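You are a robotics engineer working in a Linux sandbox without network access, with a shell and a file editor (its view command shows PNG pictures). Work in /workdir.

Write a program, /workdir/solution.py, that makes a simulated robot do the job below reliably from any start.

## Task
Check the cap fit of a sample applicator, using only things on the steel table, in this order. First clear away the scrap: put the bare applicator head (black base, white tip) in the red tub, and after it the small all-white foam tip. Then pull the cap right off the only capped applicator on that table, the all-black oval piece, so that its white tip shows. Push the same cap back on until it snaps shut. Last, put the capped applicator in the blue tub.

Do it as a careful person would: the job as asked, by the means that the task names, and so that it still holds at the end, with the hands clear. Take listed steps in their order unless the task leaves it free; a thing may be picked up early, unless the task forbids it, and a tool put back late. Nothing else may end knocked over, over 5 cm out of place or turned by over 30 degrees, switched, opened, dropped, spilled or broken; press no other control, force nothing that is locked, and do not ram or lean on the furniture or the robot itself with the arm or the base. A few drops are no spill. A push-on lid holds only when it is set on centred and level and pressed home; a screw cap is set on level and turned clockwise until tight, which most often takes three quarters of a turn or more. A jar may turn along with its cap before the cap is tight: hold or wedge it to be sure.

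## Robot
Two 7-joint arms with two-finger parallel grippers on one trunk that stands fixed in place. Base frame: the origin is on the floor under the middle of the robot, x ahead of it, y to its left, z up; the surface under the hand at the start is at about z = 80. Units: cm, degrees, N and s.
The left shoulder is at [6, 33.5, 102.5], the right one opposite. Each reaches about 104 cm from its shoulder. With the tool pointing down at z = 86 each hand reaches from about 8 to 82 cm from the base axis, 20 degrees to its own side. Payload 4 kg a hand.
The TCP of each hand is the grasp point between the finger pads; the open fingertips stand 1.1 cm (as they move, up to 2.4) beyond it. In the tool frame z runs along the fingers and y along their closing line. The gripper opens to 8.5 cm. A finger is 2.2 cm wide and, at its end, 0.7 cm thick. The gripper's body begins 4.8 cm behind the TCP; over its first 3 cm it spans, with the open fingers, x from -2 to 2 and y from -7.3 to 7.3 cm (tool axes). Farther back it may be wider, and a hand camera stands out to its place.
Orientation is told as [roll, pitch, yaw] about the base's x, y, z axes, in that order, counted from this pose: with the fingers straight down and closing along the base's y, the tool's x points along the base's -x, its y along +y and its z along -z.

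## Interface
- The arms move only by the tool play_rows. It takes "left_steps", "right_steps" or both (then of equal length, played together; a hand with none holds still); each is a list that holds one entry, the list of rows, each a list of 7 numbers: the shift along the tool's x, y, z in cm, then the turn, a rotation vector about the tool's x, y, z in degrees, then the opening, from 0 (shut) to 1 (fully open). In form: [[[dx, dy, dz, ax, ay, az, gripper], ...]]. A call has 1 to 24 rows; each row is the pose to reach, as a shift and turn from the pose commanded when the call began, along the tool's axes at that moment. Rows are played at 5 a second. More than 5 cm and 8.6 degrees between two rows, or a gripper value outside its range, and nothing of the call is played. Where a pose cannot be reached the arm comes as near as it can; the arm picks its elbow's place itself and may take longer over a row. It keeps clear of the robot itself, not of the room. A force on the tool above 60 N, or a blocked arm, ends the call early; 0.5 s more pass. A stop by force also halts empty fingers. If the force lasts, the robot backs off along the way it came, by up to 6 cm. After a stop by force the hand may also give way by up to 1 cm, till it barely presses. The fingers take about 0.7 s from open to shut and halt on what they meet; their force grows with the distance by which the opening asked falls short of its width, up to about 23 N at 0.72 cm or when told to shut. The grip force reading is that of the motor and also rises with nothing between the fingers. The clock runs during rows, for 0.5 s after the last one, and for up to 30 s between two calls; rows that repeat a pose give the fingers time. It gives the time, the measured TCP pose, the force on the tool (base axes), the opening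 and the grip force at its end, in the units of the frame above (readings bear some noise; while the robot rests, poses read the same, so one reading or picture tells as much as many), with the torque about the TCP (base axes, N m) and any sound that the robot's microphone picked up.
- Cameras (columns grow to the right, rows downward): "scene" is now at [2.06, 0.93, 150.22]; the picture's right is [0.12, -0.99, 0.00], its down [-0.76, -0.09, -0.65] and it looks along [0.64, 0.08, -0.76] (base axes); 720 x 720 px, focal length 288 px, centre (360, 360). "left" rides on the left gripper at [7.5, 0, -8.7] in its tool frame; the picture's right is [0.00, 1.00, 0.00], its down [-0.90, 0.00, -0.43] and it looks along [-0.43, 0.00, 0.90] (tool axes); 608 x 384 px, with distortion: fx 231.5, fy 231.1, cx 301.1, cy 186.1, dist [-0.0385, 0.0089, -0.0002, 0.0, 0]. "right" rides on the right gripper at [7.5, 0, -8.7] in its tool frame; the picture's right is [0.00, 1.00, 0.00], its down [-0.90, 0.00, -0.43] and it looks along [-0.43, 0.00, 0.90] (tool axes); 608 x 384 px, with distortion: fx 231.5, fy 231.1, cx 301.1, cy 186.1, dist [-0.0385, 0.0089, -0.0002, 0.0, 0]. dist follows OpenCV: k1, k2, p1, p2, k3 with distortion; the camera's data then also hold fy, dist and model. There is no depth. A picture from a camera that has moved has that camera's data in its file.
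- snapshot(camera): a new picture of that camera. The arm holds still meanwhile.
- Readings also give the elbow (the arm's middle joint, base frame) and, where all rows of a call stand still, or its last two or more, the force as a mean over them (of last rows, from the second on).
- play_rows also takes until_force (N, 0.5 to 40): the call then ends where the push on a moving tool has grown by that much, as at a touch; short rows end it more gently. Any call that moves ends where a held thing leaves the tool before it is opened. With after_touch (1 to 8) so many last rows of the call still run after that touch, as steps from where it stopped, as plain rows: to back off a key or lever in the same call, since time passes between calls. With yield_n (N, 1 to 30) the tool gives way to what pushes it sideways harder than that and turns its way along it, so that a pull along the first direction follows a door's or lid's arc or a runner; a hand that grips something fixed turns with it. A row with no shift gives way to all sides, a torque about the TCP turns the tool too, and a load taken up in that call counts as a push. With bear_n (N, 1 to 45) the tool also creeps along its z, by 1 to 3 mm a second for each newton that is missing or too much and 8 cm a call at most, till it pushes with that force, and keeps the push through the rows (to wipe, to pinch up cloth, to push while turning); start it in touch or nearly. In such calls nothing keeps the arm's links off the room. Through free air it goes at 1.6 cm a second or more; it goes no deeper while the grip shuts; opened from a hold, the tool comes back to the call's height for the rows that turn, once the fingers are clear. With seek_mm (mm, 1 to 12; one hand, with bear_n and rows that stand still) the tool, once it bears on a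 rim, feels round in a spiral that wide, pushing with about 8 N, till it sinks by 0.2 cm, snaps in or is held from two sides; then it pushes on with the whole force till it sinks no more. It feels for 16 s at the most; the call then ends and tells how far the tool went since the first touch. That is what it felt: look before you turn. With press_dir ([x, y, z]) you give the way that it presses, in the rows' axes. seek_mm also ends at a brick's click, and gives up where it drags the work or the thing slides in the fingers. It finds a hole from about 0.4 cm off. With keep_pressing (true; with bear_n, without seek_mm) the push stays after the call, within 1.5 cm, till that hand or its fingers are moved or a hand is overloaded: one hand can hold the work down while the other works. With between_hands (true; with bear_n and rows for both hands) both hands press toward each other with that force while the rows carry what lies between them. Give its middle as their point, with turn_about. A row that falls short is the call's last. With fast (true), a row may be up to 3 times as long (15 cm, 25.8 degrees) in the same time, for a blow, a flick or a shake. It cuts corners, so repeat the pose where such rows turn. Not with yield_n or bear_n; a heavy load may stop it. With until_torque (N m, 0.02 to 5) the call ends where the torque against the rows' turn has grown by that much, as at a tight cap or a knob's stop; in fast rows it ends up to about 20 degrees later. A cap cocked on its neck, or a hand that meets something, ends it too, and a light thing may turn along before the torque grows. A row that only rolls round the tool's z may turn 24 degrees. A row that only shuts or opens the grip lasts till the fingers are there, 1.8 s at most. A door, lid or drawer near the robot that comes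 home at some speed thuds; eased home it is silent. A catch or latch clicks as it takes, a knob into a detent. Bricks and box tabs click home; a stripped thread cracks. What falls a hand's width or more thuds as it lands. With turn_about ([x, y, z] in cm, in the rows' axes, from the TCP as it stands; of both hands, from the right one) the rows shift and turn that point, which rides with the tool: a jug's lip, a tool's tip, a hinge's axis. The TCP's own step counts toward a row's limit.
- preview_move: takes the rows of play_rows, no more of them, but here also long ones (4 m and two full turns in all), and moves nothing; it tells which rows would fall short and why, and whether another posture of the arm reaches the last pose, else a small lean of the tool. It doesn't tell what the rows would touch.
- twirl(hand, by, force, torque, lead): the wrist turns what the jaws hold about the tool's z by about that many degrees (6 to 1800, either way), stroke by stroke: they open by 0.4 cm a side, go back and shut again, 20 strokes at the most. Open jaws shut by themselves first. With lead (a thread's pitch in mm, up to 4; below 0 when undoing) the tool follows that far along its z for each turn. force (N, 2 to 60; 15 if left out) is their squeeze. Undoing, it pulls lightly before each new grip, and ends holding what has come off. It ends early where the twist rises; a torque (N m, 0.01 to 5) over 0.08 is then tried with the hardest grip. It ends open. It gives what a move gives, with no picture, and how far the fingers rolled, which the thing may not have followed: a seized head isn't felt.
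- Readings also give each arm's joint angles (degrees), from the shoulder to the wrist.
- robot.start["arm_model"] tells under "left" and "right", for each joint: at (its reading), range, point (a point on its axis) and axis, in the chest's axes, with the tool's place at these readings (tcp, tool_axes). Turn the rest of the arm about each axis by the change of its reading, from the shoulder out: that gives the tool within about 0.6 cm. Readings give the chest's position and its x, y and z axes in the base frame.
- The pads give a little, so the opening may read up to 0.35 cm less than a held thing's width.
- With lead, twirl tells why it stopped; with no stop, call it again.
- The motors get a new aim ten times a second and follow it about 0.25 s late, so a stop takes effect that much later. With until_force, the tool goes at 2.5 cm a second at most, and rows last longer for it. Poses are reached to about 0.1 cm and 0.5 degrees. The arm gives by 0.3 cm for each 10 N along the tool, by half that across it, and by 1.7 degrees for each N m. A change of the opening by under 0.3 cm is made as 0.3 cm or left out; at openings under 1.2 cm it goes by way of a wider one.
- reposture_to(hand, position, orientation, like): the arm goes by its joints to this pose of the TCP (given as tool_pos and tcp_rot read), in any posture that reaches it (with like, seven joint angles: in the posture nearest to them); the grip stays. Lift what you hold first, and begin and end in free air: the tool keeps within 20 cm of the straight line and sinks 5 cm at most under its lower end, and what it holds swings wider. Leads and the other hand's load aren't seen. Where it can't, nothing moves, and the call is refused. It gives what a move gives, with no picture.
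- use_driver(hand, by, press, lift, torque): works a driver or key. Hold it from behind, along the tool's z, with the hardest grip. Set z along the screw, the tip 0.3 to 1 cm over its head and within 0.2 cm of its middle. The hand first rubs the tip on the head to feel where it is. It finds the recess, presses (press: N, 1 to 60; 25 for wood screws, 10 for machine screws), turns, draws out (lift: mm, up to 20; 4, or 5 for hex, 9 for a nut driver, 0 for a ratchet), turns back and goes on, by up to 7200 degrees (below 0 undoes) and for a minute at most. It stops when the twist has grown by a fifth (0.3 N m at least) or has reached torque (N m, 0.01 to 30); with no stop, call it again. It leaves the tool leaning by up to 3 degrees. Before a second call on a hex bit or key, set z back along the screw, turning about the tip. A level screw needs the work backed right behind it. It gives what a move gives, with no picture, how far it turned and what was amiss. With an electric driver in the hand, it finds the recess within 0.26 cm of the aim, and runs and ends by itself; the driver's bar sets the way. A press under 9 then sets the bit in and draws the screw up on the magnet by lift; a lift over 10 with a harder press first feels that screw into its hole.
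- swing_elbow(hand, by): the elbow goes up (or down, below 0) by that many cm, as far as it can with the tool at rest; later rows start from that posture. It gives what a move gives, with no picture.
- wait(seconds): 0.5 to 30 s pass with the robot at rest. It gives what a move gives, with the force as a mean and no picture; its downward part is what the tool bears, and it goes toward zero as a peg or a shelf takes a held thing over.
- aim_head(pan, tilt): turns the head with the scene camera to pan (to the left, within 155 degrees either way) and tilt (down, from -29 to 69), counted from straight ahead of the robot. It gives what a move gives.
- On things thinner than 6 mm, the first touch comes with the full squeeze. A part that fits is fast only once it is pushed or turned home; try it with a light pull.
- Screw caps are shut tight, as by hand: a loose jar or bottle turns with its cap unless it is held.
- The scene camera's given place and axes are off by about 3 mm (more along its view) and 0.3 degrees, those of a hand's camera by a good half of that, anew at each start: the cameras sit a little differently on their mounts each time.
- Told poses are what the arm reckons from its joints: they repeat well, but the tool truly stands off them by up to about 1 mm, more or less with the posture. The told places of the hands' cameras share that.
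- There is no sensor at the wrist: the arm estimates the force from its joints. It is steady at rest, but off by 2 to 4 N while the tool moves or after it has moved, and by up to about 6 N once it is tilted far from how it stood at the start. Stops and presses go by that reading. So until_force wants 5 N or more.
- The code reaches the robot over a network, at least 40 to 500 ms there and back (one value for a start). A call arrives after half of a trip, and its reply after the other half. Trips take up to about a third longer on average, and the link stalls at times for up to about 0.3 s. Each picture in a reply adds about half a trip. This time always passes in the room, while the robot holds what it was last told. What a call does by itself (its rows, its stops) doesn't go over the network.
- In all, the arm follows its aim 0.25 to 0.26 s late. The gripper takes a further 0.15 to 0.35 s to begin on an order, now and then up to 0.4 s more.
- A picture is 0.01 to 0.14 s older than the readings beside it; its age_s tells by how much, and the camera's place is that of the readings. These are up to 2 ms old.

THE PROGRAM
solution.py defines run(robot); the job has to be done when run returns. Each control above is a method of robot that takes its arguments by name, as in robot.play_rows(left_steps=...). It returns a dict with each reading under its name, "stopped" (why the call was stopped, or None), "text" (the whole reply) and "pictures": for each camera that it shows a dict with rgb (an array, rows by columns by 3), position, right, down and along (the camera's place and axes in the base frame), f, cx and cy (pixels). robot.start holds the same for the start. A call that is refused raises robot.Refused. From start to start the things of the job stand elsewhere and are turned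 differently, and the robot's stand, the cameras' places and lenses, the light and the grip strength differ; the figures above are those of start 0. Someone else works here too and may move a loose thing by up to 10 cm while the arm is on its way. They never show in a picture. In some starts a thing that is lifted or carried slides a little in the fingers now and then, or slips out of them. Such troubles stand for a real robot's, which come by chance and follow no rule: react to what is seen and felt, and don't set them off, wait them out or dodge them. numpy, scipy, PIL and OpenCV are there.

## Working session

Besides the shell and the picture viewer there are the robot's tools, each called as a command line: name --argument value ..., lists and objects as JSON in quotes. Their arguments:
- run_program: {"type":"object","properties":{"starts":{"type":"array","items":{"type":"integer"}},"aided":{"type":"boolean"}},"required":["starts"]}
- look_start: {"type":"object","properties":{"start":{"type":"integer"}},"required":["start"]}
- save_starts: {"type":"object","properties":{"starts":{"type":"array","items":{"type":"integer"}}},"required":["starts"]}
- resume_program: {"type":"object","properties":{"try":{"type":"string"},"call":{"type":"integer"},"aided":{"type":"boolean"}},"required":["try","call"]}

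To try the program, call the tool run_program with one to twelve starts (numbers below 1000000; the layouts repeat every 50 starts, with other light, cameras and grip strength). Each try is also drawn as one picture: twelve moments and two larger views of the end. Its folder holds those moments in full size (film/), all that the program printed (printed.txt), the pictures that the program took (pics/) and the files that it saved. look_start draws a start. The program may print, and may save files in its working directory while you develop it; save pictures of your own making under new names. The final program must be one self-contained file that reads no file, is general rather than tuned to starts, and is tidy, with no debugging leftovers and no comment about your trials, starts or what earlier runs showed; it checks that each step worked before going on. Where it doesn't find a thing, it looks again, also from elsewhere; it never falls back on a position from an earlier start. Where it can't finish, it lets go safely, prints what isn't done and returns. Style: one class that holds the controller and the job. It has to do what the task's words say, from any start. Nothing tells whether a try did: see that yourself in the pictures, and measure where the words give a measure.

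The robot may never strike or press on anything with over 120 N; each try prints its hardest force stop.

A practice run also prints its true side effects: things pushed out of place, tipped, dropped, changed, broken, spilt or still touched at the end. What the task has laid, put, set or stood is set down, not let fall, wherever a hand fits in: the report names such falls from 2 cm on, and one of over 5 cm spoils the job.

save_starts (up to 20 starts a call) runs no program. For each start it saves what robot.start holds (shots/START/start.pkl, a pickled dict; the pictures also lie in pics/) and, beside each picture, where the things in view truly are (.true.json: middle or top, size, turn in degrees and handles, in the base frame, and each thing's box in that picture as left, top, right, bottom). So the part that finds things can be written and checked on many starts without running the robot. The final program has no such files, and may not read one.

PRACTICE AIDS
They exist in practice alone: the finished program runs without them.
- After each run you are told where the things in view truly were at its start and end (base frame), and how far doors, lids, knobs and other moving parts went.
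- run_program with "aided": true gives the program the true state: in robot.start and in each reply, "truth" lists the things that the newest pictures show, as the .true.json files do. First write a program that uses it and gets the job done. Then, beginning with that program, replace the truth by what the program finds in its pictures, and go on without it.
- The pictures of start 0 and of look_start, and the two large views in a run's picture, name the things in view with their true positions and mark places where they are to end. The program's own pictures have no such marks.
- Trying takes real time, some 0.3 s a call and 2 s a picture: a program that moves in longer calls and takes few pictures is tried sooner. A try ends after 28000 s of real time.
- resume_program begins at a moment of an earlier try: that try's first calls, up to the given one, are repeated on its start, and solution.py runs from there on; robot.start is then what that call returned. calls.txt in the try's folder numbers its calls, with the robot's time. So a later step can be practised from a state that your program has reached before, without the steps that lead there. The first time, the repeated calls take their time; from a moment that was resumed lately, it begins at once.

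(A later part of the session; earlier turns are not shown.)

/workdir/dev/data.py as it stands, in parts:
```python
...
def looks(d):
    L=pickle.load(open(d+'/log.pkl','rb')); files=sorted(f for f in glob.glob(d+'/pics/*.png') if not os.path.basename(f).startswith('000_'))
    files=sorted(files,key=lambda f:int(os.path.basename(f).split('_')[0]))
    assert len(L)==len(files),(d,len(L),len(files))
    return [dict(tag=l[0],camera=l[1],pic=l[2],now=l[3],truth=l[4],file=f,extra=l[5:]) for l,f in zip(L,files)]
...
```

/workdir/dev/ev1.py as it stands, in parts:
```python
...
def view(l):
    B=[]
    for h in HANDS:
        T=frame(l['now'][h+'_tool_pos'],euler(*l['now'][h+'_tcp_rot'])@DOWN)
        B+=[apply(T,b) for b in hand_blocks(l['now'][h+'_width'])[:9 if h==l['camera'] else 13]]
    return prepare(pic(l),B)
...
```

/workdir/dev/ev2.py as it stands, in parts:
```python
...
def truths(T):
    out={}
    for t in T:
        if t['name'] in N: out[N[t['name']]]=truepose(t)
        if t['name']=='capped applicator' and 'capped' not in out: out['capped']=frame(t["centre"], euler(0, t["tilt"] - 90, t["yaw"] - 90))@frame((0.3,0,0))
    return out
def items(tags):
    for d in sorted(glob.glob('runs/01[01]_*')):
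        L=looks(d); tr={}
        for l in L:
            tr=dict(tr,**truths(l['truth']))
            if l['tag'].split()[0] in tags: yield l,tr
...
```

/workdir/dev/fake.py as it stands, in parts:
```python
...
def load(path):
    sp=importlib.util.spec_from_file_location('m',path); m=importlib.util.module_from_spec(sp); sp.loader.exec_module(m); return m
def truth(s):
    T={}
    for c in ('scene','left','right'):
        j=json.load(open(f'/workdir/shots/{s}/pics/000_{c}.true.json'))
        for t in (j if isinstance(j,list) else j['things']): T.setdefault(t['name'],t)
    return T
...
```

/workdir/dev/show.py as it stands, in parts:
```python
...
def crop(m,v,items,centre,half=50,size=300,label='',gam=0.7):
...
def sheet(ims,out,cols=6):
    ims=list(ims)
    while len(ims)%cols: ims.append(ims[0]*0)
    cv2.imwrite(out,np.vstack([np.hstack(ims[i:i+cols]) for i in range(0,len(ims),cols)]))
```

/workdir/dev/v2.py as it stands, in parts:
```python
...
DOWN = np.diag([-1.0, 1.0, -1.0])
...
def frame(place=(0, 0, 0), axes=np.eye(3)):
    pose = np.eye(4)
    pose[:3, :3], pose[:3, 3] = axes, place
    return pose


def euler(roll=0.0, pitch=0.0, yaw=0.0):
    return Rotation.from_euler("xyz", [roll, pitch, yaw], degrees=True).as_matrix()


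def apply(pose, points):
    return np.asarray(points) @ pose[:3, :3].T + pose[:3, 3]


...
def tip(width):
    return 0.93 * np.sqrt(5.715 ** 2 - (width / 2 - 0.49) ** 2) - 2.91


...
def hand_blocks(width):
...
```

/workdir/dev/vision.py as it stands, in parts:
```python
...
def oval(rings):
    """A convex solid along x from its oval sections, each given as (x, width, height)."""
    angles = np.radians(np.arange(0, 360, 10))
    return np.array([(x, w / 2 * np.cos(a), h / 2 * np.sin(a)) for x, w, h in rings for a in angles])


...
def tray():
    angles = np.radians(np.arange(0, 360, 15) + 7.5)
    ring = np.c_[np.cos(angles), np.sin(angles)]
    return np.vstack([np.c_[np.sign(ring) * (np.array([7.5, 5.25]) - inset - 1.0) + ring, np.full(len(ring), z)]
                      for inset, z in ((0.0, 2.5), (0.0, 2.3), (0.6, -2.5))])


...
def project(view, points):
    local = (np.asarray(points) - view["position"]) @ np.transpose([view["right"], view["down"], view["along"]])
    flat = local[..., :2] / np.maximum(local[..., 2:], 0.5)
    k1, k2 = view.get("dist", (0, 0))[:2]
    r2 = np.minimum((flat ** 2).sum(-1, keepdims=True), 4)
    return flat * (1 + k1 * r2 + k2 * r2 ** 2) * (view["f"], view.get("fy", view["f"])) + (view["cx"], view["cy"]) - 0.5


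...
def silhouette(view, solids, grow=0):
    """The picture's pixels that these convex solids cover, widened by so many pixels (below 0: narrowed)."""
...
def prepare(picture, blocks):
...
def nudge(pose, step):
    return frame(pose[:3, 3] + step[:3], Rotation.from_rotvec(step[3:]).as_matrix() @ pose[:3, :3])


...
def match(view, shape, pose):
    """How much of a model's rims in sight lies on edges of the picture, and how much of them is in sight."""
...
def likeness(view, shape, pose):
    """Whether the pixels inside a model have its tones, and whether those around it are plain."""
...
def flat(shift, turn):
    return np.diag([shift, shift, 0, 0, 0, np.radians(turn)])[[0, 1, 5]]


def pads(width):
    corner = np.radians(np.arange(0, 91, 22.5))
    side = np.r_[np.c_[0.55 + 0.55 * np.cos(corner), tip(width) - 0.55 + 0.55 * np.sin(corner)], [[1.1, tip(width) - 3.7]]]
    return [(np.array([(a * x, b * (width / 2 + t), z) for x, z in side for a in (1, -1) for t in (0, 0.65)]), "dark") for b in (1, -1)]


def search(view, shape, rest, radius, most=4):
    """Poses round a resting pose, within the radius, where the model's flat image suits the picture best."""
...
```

```bash
cd /workdir && cat > /tmp/dbg.py <<'E'
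import sys; sys.path.insert(0,'dev')
from ev2 import *; from show import *; import vision
out=[]
for l,tr in items(['done']):
    n=l['tag'].split()[1]; v=view(l); tub='blue' if n=='capped' else 'red'
    if np.linalg.norm(tr[n][:2,3]-tr[tub][:2,3])>8: continue
    T=fit(v,SHAPE[tub],tr[tub],flat(0.7,5)); rim=apply(T,tray()[:24]*(0.96,0.95,1))
    O=[apply(tr['head'],p) for p,_ in SHAPE['head']] if n=='foam' else []
    vv=dict(v,free=v['free']*silhouette(v,[rim])*(1-silhouette(v,O,3)))
    shape=SHAPE[n]; best=None
    for pose in search(vv,shape,frame((*T[:2,3],80.4+REST[n][0]),euler(0,REST[n][1])),8):
        for turn in (0,180):
            p=fit(vv,shape,nudge(pose,np.radians([0,0,0,0,0,turn])),flat(0.4,12)); s,seen=match(vv,shape,p); lk=likeness(vv,shape,p)
            if seen>0.5 and (best is None or s*s*lk[0]>best[0]): best=(s*s*lk[0],s,seen,lk,p)
    if best is None: print('none',l['file']); continue
    e=np.linalg.norm(best[4][:2,3]-tr[n][:2,3])
    out.append((best[0]-(e>0.9),n,e,crop(vision,vv,[(shape,best[4],(0,255,0))],project(v,tr[n][:3,3]),75,label=l['file'][9:-4]+' '+n+'\n%.2f %.2f %.2f e%.1f '%(*best[:3],e)+str(np.round(best[3],2)))))
for n in('head','foam','capped'): print(n,[(round(float(o[0]),2)) for o in sorted(out,key=lambda o:o[0]) if o[1]==n])
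sheet([o[3] for n,k in (('head',4),('foam',2),('capped',12)) for o in sorted([o for o in out if o[1]==n],key=lambda o:o[0])[:k]],'view/a.png')
E
OMP_NUM_THREADS=1 python3 /tmp/dbg.py
```

```text
head [0.2, 0.45, 0.48, 0.6, 0.67, 0.69, 0.72, 0.73, 0.73, 0.79, 0.79, 0.8, 0.8, 0.81, 0.85, 0.85, 0.85, 0.9, 0.91, 0.92, 0.95, 0.97, 0.98, 0.99]
foam [-1.0, 0.85, 0.91, 0.91, 0.95, 0.98, 0.99, 0.99, 1.0, 1.0, 1.0, 1.0, 1.0, 1.0, 1.0, 1.0, 1.0, 1.0, 1.0, 1.0, 1.0, 1.0, 1.0, 1.0]
capped [-0.74, -0.7, -0.66, -0.57, -0.48, -0.47, -0.46, -0.42, 0.33, 0.34, 0.38, 0.42, 0.44, 0.45, 0.47, 0.47, 0.48, 0.5, 0.57, 0.58, 0.6, 0.63, 0.74]
```

View /workdir/view/a.png

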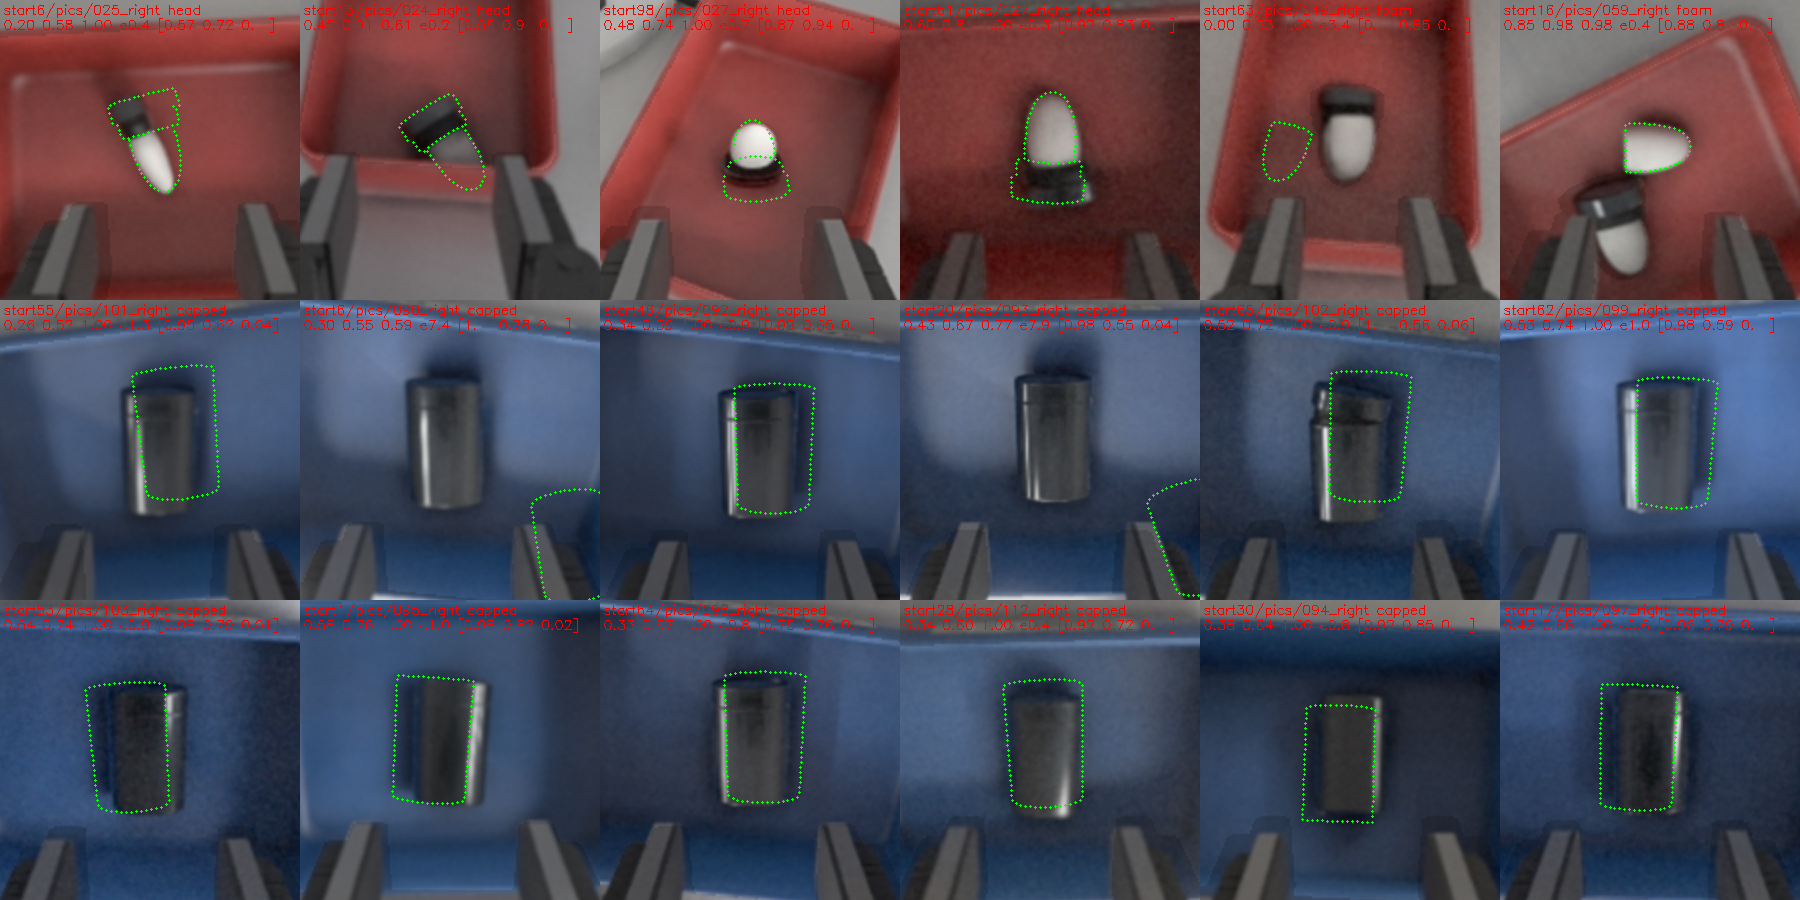

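```bash
cd /workdir && cat > /tmp/hand.py <<'E'
import sys; sys.path.insert(0,'dev')
from ev2 import *; from show import *; import vision
def tool(l,h): return frame(l['now'][h+'_tool_pos'],euler(*l['now'][h+'_tcp_rot'])@DOWN)
def cal(p,now,h):
    T=frame(now[h+'_tool_pos'],euler(*now[h+'_tcp_rot'])@DOWN); w=now[h+'_width']
    v=prepare(p,[apply(T,b) for i,b in enumerate(hand_blocks(w)[:8]) if i%2]); S=pads(w)
    q=fit(v,S,T,np.c_[T[:3,:3].T*0.22,np.zeros((3,3))],rounds=9)
    return np.r_[T[:3,:3].T@(q[:3,3]-T[:3,3]),match(v,S,q)[0]]
def cview(l,off):
    l=dict(l,pic=dict(l['pic'],position=l['pic']['position']-tool(l,l['camera'])[:3,:3]@off)); return view(l)
def free(pose,s):
    s=np.r_[s[:3],np.radians(s[3:])]; A=np.kron(np.eye(2),pose[:3,:3].T)*s[:,None]; return A[s>0]
def rel(a,b):
    r=np.linalg.inv(a)@b; return np.r_[r[:3,3],Rotation.from_matrix(r[:3,:3]).as_rotvec(degrees=True)]
np.set_printoptions(precision=2,suppress=True,linewidth=200); ims=[]; rng=np.random.default_rng(1)
for d in sorted(glob.glob('runs/01[01]_*')):
    L=looks(d); O=np.array([cal(pic(l),l['now'],'right') for l in L if l['tag'].split()[0] in('hover','near')]); off=np.median(O[O[:,3]>0.75,:3],0)
    near=[l for l in L if l['tag']=='near capped'][-1]; v=cview(near,off); P=fit(v,SHAPE['capped'],truths(near['truth'])['capped'],flat(0.4,5))
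    closed=[l for l in L if l['tag']=='closed capped'][-1]; it=np.linalg.inv(tool(closed,'right'))@P; it[1,3]=0
    so=[l for l in L if l['tag']=='standoff' and l['camera']=='right'][0]; v=cview(so,off); G=tool(so,'right')@it
    P=fit(v,SHAPE['capped'],G@frame(rng.normal(0,0.25,3)*(1,0,1)),free(G,[0.35,0.07,0.35,0,3,0]),10); s1=match(v,SHAPE['capped'],P)
    it2=np.linalg.inv(tool(so,'right'))@P
    op=[l for l in L if l['tag']=='open' and l['camera']=='right'][0]; v=cview(op,off); TL=tool(op,'left')
    C0=tool(op,'right')@it2@frame((0.4,0,0)); C=fit(v,SHAPE['cap'],C0@frame(rng.normal(0,0.25,3)*(1,0,1)),free(C0,[0.35,0.07,0.35,0,3,0]),10)
    B0=TL@frame((0,0,tip(1.8)-0.6+2.2),np.array([[0,0,1],[-1,0,0],[0,-1,0]]).T); B=fit(v,SHAPE['body'],B0@frame(rng.normal(0,0.25,3)*(1,1,0)),free(B0,[0.35,0.35,0.1,0,0,4]),10)
    print(d[5:].ljust(12),'capped',rel(G,P)[[0,2,4]],'%.2f'%s1[0],'cap',rel(C0,C)[[0,2,4]],'%.2f'%match(v,SHAPE['cap'],C)[0],'body',rel(B0,B)[[0,1,2,5]],'%.2f'%match(v,SHAPE['body'],B)[0],'rel',rel(C@frame((-6.7,0,0)),B))
    if len(ims)<12 and d[-1] in '0235': ims.append(crop(vision,v,[(SHAPE['cap'],C,(0,255,0)),(SHAPE['body'],B,(0,255,255))],(300,140),140,450,d[5:]))
sheet(ims[:8],'view/a.png',4)
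E
OMP_NUM_THREADS=1 python3 /tmp/hand.py
```

```text
010_start1   capped [ 0.14 -0.07 -2.  ] 0.96 cap [ 0.03 -0.05 -2.66] 1.00 body [ 0.3  -0.06  0.03 -0.6 ] 0.98 rel [-0.11 -0.17  0.66 -0.02  4.47 -0.23]
010_start13  capped [ 0.11 -0.06 -1.73] 1.00 cap [ 0.04 -0.1  -2.9 ] 1.00 body [ 0.16 -0.13  0.   -0.68] 0.97 rel [-0.05  0.01  0.76  0.07  4.94 -1.35]
010_start16  capped [ 0.11 -0.   -2.03] 0.98 cap [ 0.06 -0.09 -2.15] 1.00 body [ 0.09 -0.12  0.09 -0.59] 0.98 rel [-0.06  0.02  0.63 -0.19  4.53 -1.53]
010_start17  capped [ 0.03 -0.06 -3.12] 1.00 cap [ 0.02 -0.05 -2.53] 1.00 body [0.21 0.08 0.16 0.14] 0.96 rel [-0.01  0.06  0.84  0.15  5.89 -0.42]
010_start20  capped [ 0.04 -0.07 -3.21] 1.00 cap [ 0.02 -0.03 -0.29] 1.00 body [ 0.11 -0.18 -0.04 -0.56] 0.98 rel [ 0.01 -0.11  0.46  0.36  3.1  -1.2 ]
010_start28  capped [ 0.12 -0.11 -3.05] 0.98 cap [ 0.03 -0.03 -0.2 ] 1.00 body [-0.07  0.07 -0.15 -0.52] 0.98 rel [-0.1   0.03  0.39  0.19  3.2  -0.85]
010_start30  capped [ 0.14 -0.18 -2.95] 1.00 cap [ 0.07 -0.06 -1.28] 1.00 body [ 0.12 -0.09 -0.08 -0.16] 0.96 rel [-0.17 -0.03  0.7  -0.02  4.23 -1.13]
010_start46  capped [ 0.14 -0.09 -2.77] 1.00 cap [ 0.1  -0.2  -4.96] 1.00 body [0.06 0.33 0.01 0.91] 0.91 rel [-0.04 -0.01  1.27  0.09  7.98  0.36]
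010_start48  capped [-0.05  0.04 -2.27] 0.98 cap [ 0.07 -0.09 -2.73] 1.00 body [ 0.12 -0.04  0.01 -0.35] 0.98 rel [-0.02 -0.04  0.67  0.3   4.64 -0.65]
010_start6   capped [ 0.08 -0.12 -3.4 ] 0.98 cap [ 0.05 -0.09 -1.84] 1.00 body [ 0.06 -0.11 -0.1  -1.09] 0.99 rel [-0.06 -0.01  0.67  0.15  5.06 -1.29]
010_start8   capped [ 0.06 -0.02 -2.16] 0.94 cap [ 0.05 -0.08 -2.02] 1.00 body [ 0.08 -0.2   0.06 -0.78] 0.99 rel [ 0.04 -0.02  0.51 -0.03  4.03 -1.54]
010_start9   capped [ 0.05 -0.02 -2.18] 1.00 cap [ 0.03 -0.13 -2.83] 1.00 body [0.06 0.1  0.1  0.01] 0.97 rel [-0.08 -0.1   0.82  0.02  5.19 -0.03]
011_start52  capped [ 0.08 -0.07 -3.16] 1.00 cap [ 0.01 -0.05 -1.53] 1.00 body [-0.56 -0.2   0.01  0.52] 0.03 rel [-0.77 -0.12  0.76  0.04  4.8  -0.44]
011_start53  capped [ 0.05 -0.01 -2.19] 0.96 cap [ 0.07 -0.12 -1.51] 1.00 body [ 0.15 -0.13  0.02 -0.11] 0.98 rel [-0.01 -0.02  0.62 -0.24  3.48 -0.48]
011_start54  capped [ 0.08  0.05 -2.05] 1.00 cap [-0.01 -0.07 -2.62] 1.00 body [ 0.05 -0.02  0.04 -0.37] 0.98 rel [-0.05 -0.01  0.59 -0.32  4.37 -0.46]
011_start55  capped [ 0.12 -0.05 -2.56] 0.97 cap [ 0.03 -0.08 -1.28] 1.00 body [ 0.08 -0.16  0.03 -1.47] 0.97 rel [-0.06  0.08  0.67  0.16  4.02 -1.73]
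011_start57  capped [-0.04 -0.08 -2.59] 1.00 cap [ 0.01 -0.06 -2.38] 1.00 body [-0.09  0.05 -0.06 -0.65] 0.93 rel [-0.11 -0.01  0.67 -0.17  4.78 -1.44]
011_start60  capped [-0.02 -0.03 -1.96] 0.99 cap [ 0.08 -0.16 -2.95] 1.00 body [ 0.21  0.16  0.03 -0.6 ] 0.95 rel [-0.05 -0.05  0.74 -0.08  4.84 -0.55]
011_start61  capped [ 0.02  0.02 -3.75] 1.00 cap [ 0.14 -0.22 -3.44] 1.00 body [ 0.1  -0.17 -0.06 -1.05] 0.96 rel [-0.09  0.16  0.93 -0.33  7.26 -1.9 ]
011_start62  capped [ 0.04  0.04 -2.09] 1.00 cap [-0.01 -0.01 -1.41] 1.00 body [ 0.05 -0.15  0.06 -0.61] 0.98 rel [ 0.03  0.02  0.51 -0.32  3.26 -0.76]
011_start63  capped [ 0.12 -0.12 -1.99] 1.00 cap [ 0.07 -0.13 -3.32] 1.00 body [ 0.19 -0.01 -0.07 -0.37] 0.96 rel [-0.04 -0.01  0.79 -0.45  5.62 -0.79]
011_start64  capped [ 0.19 -0.16 -3.43] 1.00 cap [ 0.01 -0.02 -0.85] 1.00 body [0.13 0.17 0.1  0.24] 0.90 rel [-0.05 -0.02  0.74  0.67  4.05  0.04]
011_start65  capped [-0.15 -0.01 -2.45] 1.00 cap [ 0.07 -0.13 -2.22] 1.00 body [-0.08  0.03  0.04 -0.4 ] 0.87 rel [-0.05 -0.1   0.72  0.01  4.48 -0.07]
011_start98  capped [-0.04 -0.04 -3.61] 1.00 cap [ 0.05 -0.05 -1.33] 1.00 body [ 0.02 -0.07  0.03 -0.32] 0.97 rel [ 0.07 -0.11  0.68  0.3   5.   -0.68]
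```

View /workdir/view/a.png

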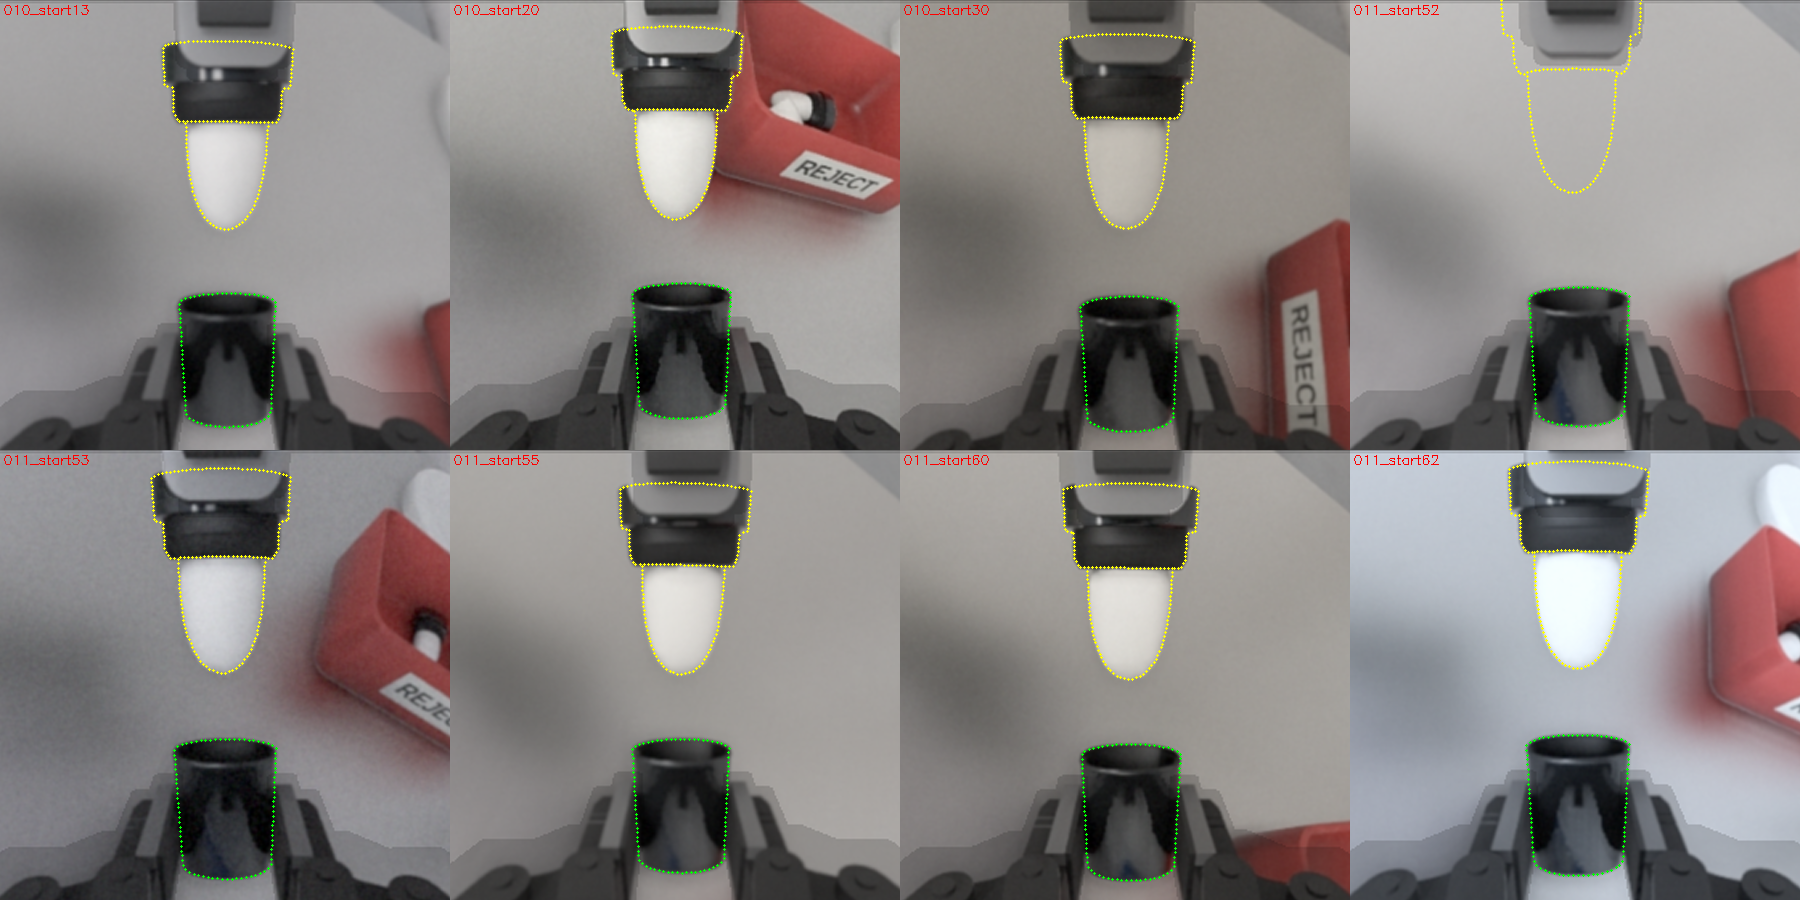

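```bash
cd /workdir && cat > /tmp/hand2.py <<'E'
exec(open('/tmp/hand.py').read().split("np.set_printoptions")[0])
np.set_printoptions(precision=2,suppress=True,linewidth=200)
D=[]
for d in sorted(glob.glob('runs/01[01]_*')):
    if d.endswith('52'): continue
    L=looks(d); O=np.array([cal(pic(l),l['now'],'right') for l in L if l['tag'].split()[0] in('hover','near')]); off=np.median(O[O[:,3]>0.75,:3],0)
    near=[l for l in L if l['tag']=='near capped'][-1]; closed=[l for l in L if l['tag']=='closed capped'][-1]
    so=[l for l in L if l['tag']=='standoff' and l['camera']=='right'][0]; op=[l for l in L if l['tag']=='open' and l['camera']=='right'][0]
    D.append((near,cview(near,off),closed,so,cview(so,off),op,cview(op,off)))
def rod(L,r0,r1,W=3.1,H=1.8):
    return [(oval([(-L/2,W-2*r0*0.6,H-2*r0*0.6),(-L/2+r0*0.6,W,H),(L/2-r1*0.6,W,H),(L/2,W-2*r1*0.6,H-2*r1*0.6)]),'dark')]
for r0,r1,pit in ((0.01,0.01,0),(0.1,0.2,3),(0.1,0.2,0),(0.15,0.3,3),(0.15,0.3,0),(0.2,0.4,3),(0.1,0.4,3)):
    A,C_=rod(5,r0,r1),rod(4.2,r0*0.5,r1); R=[]; rng=np.random.default_rng(1)
    for near,vn,closed,so,vs,op,vo in D:
        T=truths(near['truth'])['capped']; P=fit(vn,A,T,flat(0.4,5)); e0=rel(T,P)[0]
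        it=np.linalg.inv(tool(closed,'right'))@P; it[1,3]=0; G=tool(so,'right')@it
        P=fit(vs,A,G@frame(rng.normal(0,0.25,3)*(1,0,1)),free(G,[0.35,0.07,0.35,0,pit,0]),10)
        C0=tool(op,'right')@it@frame((0.4,0,0)); C=fit(vo,C_,C0@frame(rng.normal(0,0.25,3)*(1,0,1)),free(C0,[0.35,0.07,0.35,0,pit,0]),10)
        R.append([e0,*rel(G,P)[[0,2,4]],*rel(C0,C)[[0,2,4]]])
    print(r0,r1,pit,'mean',np.mean(R,0),'sd',np.std(R,0))
E
OMP_NUM_THREADS=1 python3 /tmp/hand2.py
```

```text
0.01 0.01 0 mean [ 0.05  0.02  0.05 -0.    0.03  0.05 -0.  ] sd [0.05 0.08 0.06 0.   0.08 0.05 0.  ]
0.1 0.2 3 mean [ 0.04  0.01  0.06 -4.44  0.02  0.08 -4.61] sd [0.05 0.11 0.1  0.74 0.07 0.05 1.  ]
0.1 0.2 0 mean [ 0.04  0.    0.17  0.   -0.05  0.24  0.  ] sd [0.05 0.28 0.25 0.   0.08 0.06 0.  ]
0.15 0.3 3 mean [ 0.04  0.05  0.08 -4.67 -0.02  0.17 -5.13] sd [0.09 0.25 0.19 2.39 0.11 0.05 0.94]
0.15 0.3 0 mean [ 0.04  0.08  0.15 -0.   -0.08  0.32 -0.  ] sd [0.09 0.37 0.37 0.   0.11 0.06 0.  ]
0.2 0.4 3 mean [ 0.23  0.06 -0.05 -4.09 -0.24  0.25 -5.81] sd [0.18 0.43 0.33 3.9  0.2  0.06 0.79]
0.1 0.4 3 mean [ 0.18 -0.    0.04 -4.57 -0.17  0.22 -5.72] sd [0.19 0.4  0.28 2.99 0.21 0.06 0.94]
```

```bash
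cd /workdir && cat > /tmp/hand3.py <<'E'
exec(open('/tmp/hand2.py').read().split("def rod")[0])
def rod(L,W,H,n,e):
    a=np.radians(np.arange(0,360,10)); c,s=np.sign(np.cos(a))*abs(np.cos(a))**(2/n),np.sign(np.sin(a))*abs(np.sin(a))**(2/n)
    return [(np.array([(x,W/2*p,H/2*q) for x in (-L/2,L/2+e) for p,q in zip(c,s)]),'dark')]
for W,H,n,e,pit in ((3.1,1.8,2,0,3),(3.1,1.8,2,0.05,3),(3.1,1.8,2,0.1,3),(3.1,1.8,2.4,0,3),(3.05,1.8,2,0,3),(3.05,1.8,2,0.05,3),(3.1,1.9,2,0,3),(3.1,1.8,2,0.05,1.5),(3.1,1.8,2,0.05,0)):
    A,C_=rod(5,W,H,n,e),rod(4.2,W,H,n,e); R=[]; rng=np.random.default_rng(1)
    for near,vn,closed,so,vs,op,vo in D:
        T=truths(near['truth'])['capped']; P=fit(vn,A,T,flat(0.4,5)); e0=rel(T,P)[0]
        it=np.linalg.inv(tool(closed,'right'))@P; it[1,3]=0; G=tool(so,'right')@it
        P=fit(vs,A,G@frame(rng.normal(0,0.25,3)*(1,0,1)),free(G,[0.35,0.07,0.35,0,pit,0]),10)
        C0=tool(op,'right')@it@frame((0.4,0,0)); C=fit(vo,C_,C0@frame(rng.normal(0,0.25,3)*(1,0,1)),free(C0,[0.35,0.07,0.35,0,pit,0]),10)
        R.append([e0,*rel(G,P)[[0,2,4]],*rel(C0,C)[[0,2,4]]])
    print(W,H,n,e,pit,'mean',np.mean(R,0),'sd',np.std(R,0))
ims=[]
for near,vn,closed,so,vs,op,vo in D[:3]:
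    A,C_=rod(5,3.1,1.8,2,0),rod(4.2,3.1,1.8,2,0)
    T=truths(near['truth'])['capped']; P=fit(vn,A,T,flat(0.4,5));it=np.linalg.inv(tool(closed,'right'))@P; it[1,3]=0; G=tool(so,'right')@it;C0=tool(op,'right')@it@frame((0.4,0,0))
    ims+=[crop(vision,vs,[(A,G,(0,255,0))],(300,220),60,600,gam=0.5),crop(vision,vo,[(C_,C0,(0,255,0))],(300,220),60,600,gam=0.5)]
sheet(ims[::2]+ims[1::2],'view/a.png',3)
E
OMP_NUM_THREADS=1 python3 /tmp/hand3.py
```

```text
3.1 1.8 2 0 3 mean [ 0.05  0.06 -0.06 -2.67  0.09 -0.07 -3.21] sd [0.05 0.08 0.06 0.58 0.07 0.06 0.88]
3.1 1.8 2 0.05 3 mean [ 0.04  0.09 -0.1  -2.16  0.12 -0.12 -2.71] sd [0.05 0.08 0.07 0.54 0.07 0.06 0.92]
3.1 1.8 2 0.1 3 mean [ 0.02  0.11 -0.15 -1.65  0.16 -0.19 -2.37] sd [0.05 0.08 0.07 0.63 0.08 0.06 1.03]
3.1 1.8 2.4 0 3 mean [ 0.05  0.09 -0.12 -2.49  0.12 -0.13 -2.74] sd [0.05 0.07 0.06 0.67 0.07 0.05 0.93]
3.05 1.8 2 0 3 mean [ 0.05  0.03  0.01 -1.86  0.06 -0.02 -2.79] sd [0.05 0.08 0.06 0.59 0.08 0.06 1.01]
3.05 1.8 2 0.05 3 mean [ 0.04  0.05 -0.03 -1.37  0.09 -0.08 -2.24] sd [0.05 0.08 0.07 0.6  0.08 0.06 1.01]
3.1 1.9 2 0 3 mean [ 0.05  0.09 -0.11 -2.3   0.12 -0.13 -2.85] sd [0.05 0.08 0.06 0.64 0.07 0.05 1.  ]
3.1 1.8 2 0.05 1.5 mean [ 0.04  0.07 -0.07 -1.25  0.1  -0.07 -1.2 ] sd [0.05 0.08 0.06 0.37 0.07 0.05 0.4 ]
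3.1 1.8 2 0.05 0 mean [ 0.04  0.06 -0.02  0.    0.07 -0.03  0.  ] sd [0.05 0.08 0.06 0.   0.08 0.06 0.  ]
```

View /workdir/view/a.png

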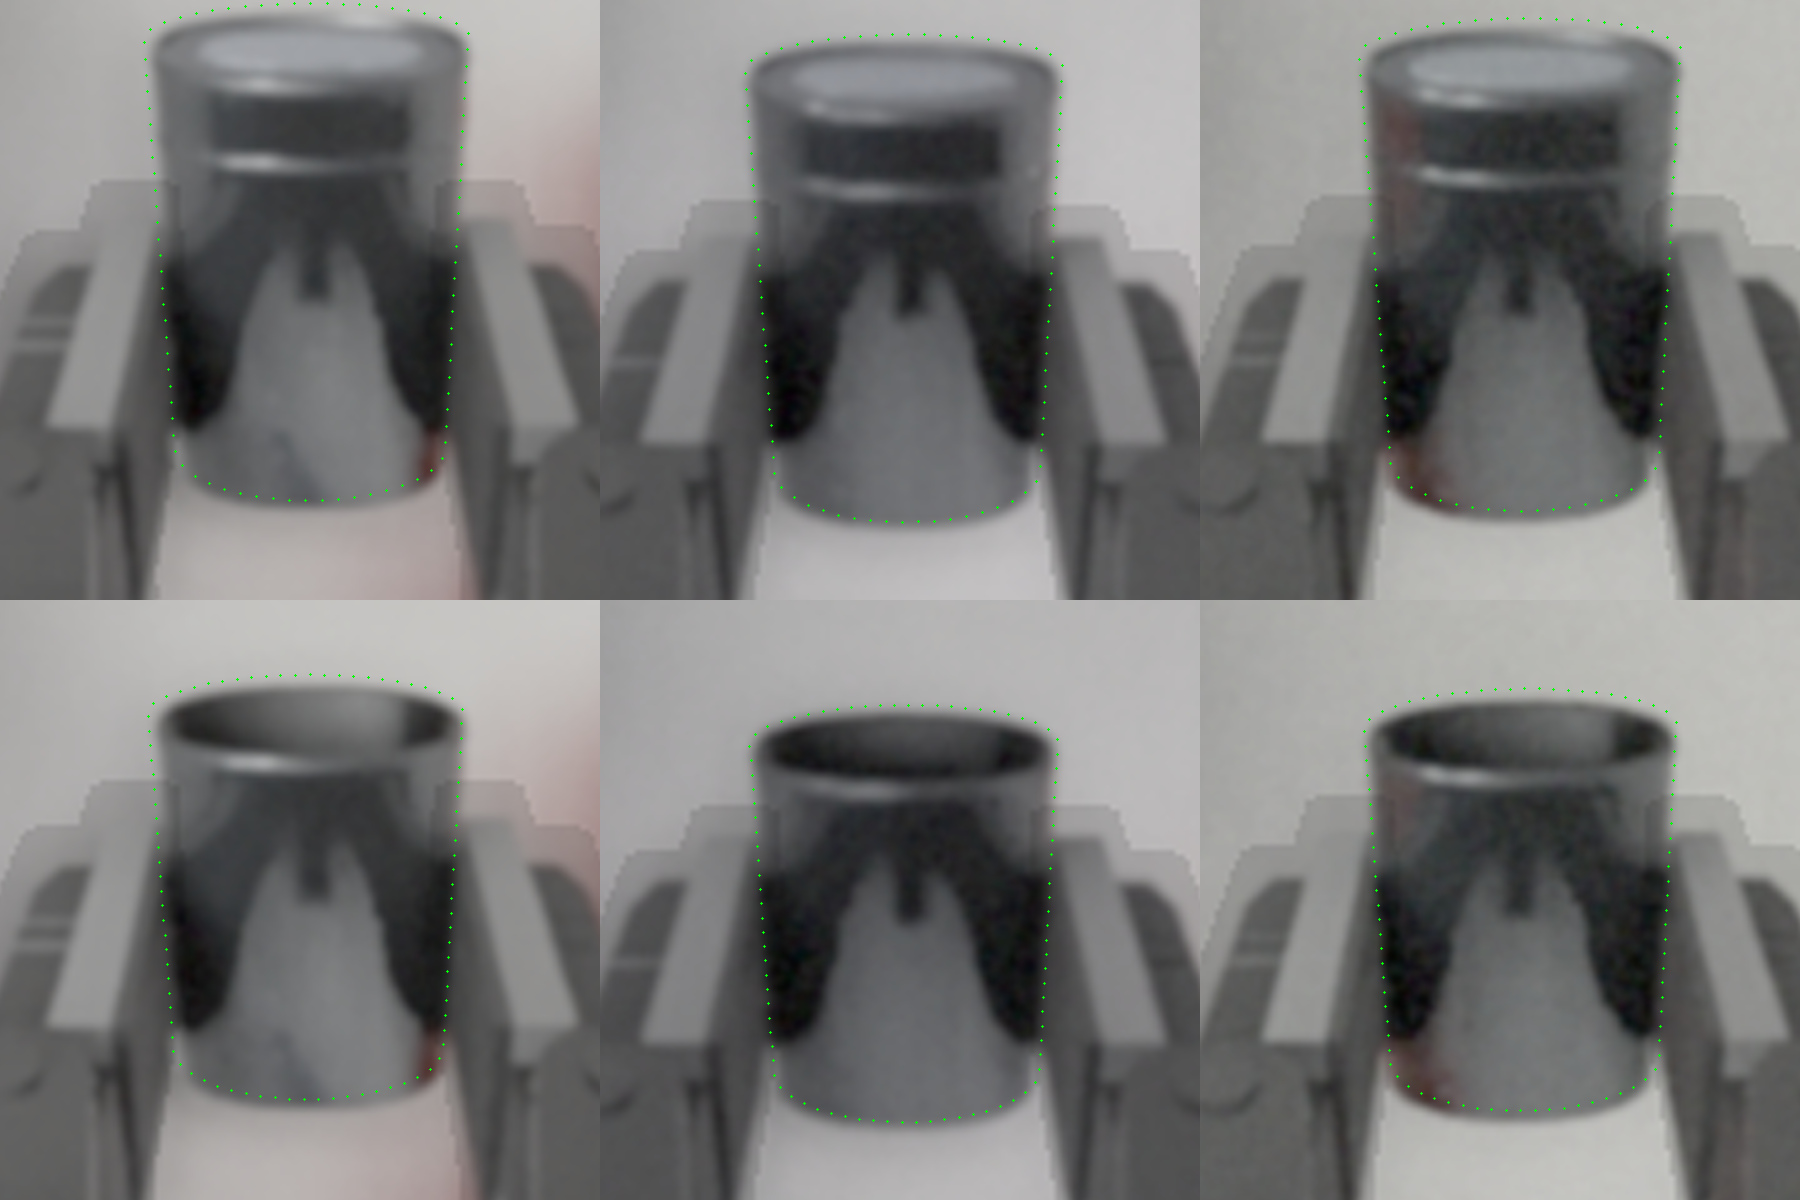

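```bash
cd /workdir && cat > /tmp/hand4.py <<'E'
exec(open('/tmp/hand2.py').read().split("def rod")[0])
for c,pit in ((0.04,0),(0.07,0),(0.1,0),(0.07,3),(0.1,3)):
    A,C_=([(oval([(-L/2,3.1-2*c,1.8-2*c),(-L/2+c,3.1,1.8),(L/2,3.1,1.8)]),'dark')] for L in (5,4.2)); R=[]; rng=np.random.default_rng(1)
    for near,vn,closed,so,vs,op,vo in D:
        T=truths(near['truth'])['capped']; P=fit(vn,A,T,flat(0.4,5)); e0=rel(T,P)[0]
        it=np.linalg.inv(tool(closed,'right'))@P; it[1,3]=0; G=tool(so,'right')@it
        P=fit(vs,A,G@frame(rng.normal(0,0.25,3)*(1,0,1)),free(G,[0.35,0.07,0.35,0,pit,0]),10)
        C0=tool(op,'right')@it@frame((0.4,0,0)); C=fit(vo,C_,C0@frame(rng.normal(0,0.25,3)*(1,0,1)),free(C0,[0.35,0.07,0.35,0,pit,0]),10)
        R.append([e0,*rel(G,P)[[0,2,4]],*rel(C0,C)[[0,2,4]]])
    print(c,pit,'mean',np.mean(R,0),'sd',np.std(R,0))
E
OMP_NUM_THREADS=1 python3 /tmp/hand4.py; python3 - <<'E'
import pickle,numpy as np,sys
sys.path.insert(0,'/workdir/dev')
from fake import truth
d=[]
for n in range(50):
    T=truth(n); S=pickle.load(open(f'/workdir/shots/{n}/start.pkl','rb'))
    c=lambda k: np.array(T[k]['centre'][:2]) if k in T else np.array([np.nan]*2)
    cap=c('capped applicator') if 'capped applicator' in T else c('black cap')
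    mid=(c('applicator head')+cap)/2; tubs=(c('reject tub')+c('sample tub'))/2; focus=0.7*(np.array(S['left_tool_pos'][:2])+S['right_tool_pos'][:2])
    N=np.linalg.norm
    d.append([N(c('spare white tip')-mid),N(c('applicator head')-tubs),N(cap-tubs),N(focus-mid),N(c('reject tub')-focus),N(c('sample tub')-focus),N(c('applicator head')-cap),N(c('applicator head')-focus),N(cap-focus)])
print(np.nanmin(d,0).round(),np.nanmax(d,0).round())
E
```

```text
0.04 0 mean [0.04 0.01 0.06 0.   0.01 0.07 0.  ] sd [0.05 0.08 0.06 0.   0.08 0.06 0.  ]
0.07 0 mean [ 0.03  0.    0.08 -0.    0.    0.09 -0.  ] sd [0.05 0.08 0.06 0.   0.08 0.06 0.  ]
0.1 0 mean [ 0.02 -0.01  0.1   0.   -0.01  0.12  0.  ] sd [0.05 0.08 0.06 0.   0.08 0.06 0.  ]
0.07 3 mean [ 0.03  0.05 -0.04 -3.08  0.06 -0.03 -3.58] sd [0.05 0.07 0.06 0.61 0.08 0.06 0.82]
0.1 3 mean [ 0.02  0.04 -0.03 -3.36  0.05 -0.01 -3.72] sd [0.05 0.08 0.05 0.63 0.08 0.06 0.73]
[ 7. 17.  7.  2.  8. 14. 20.  2.  3.] [ 7. 30. 27. 21. 38. 40. 20. 20. 30.]
```

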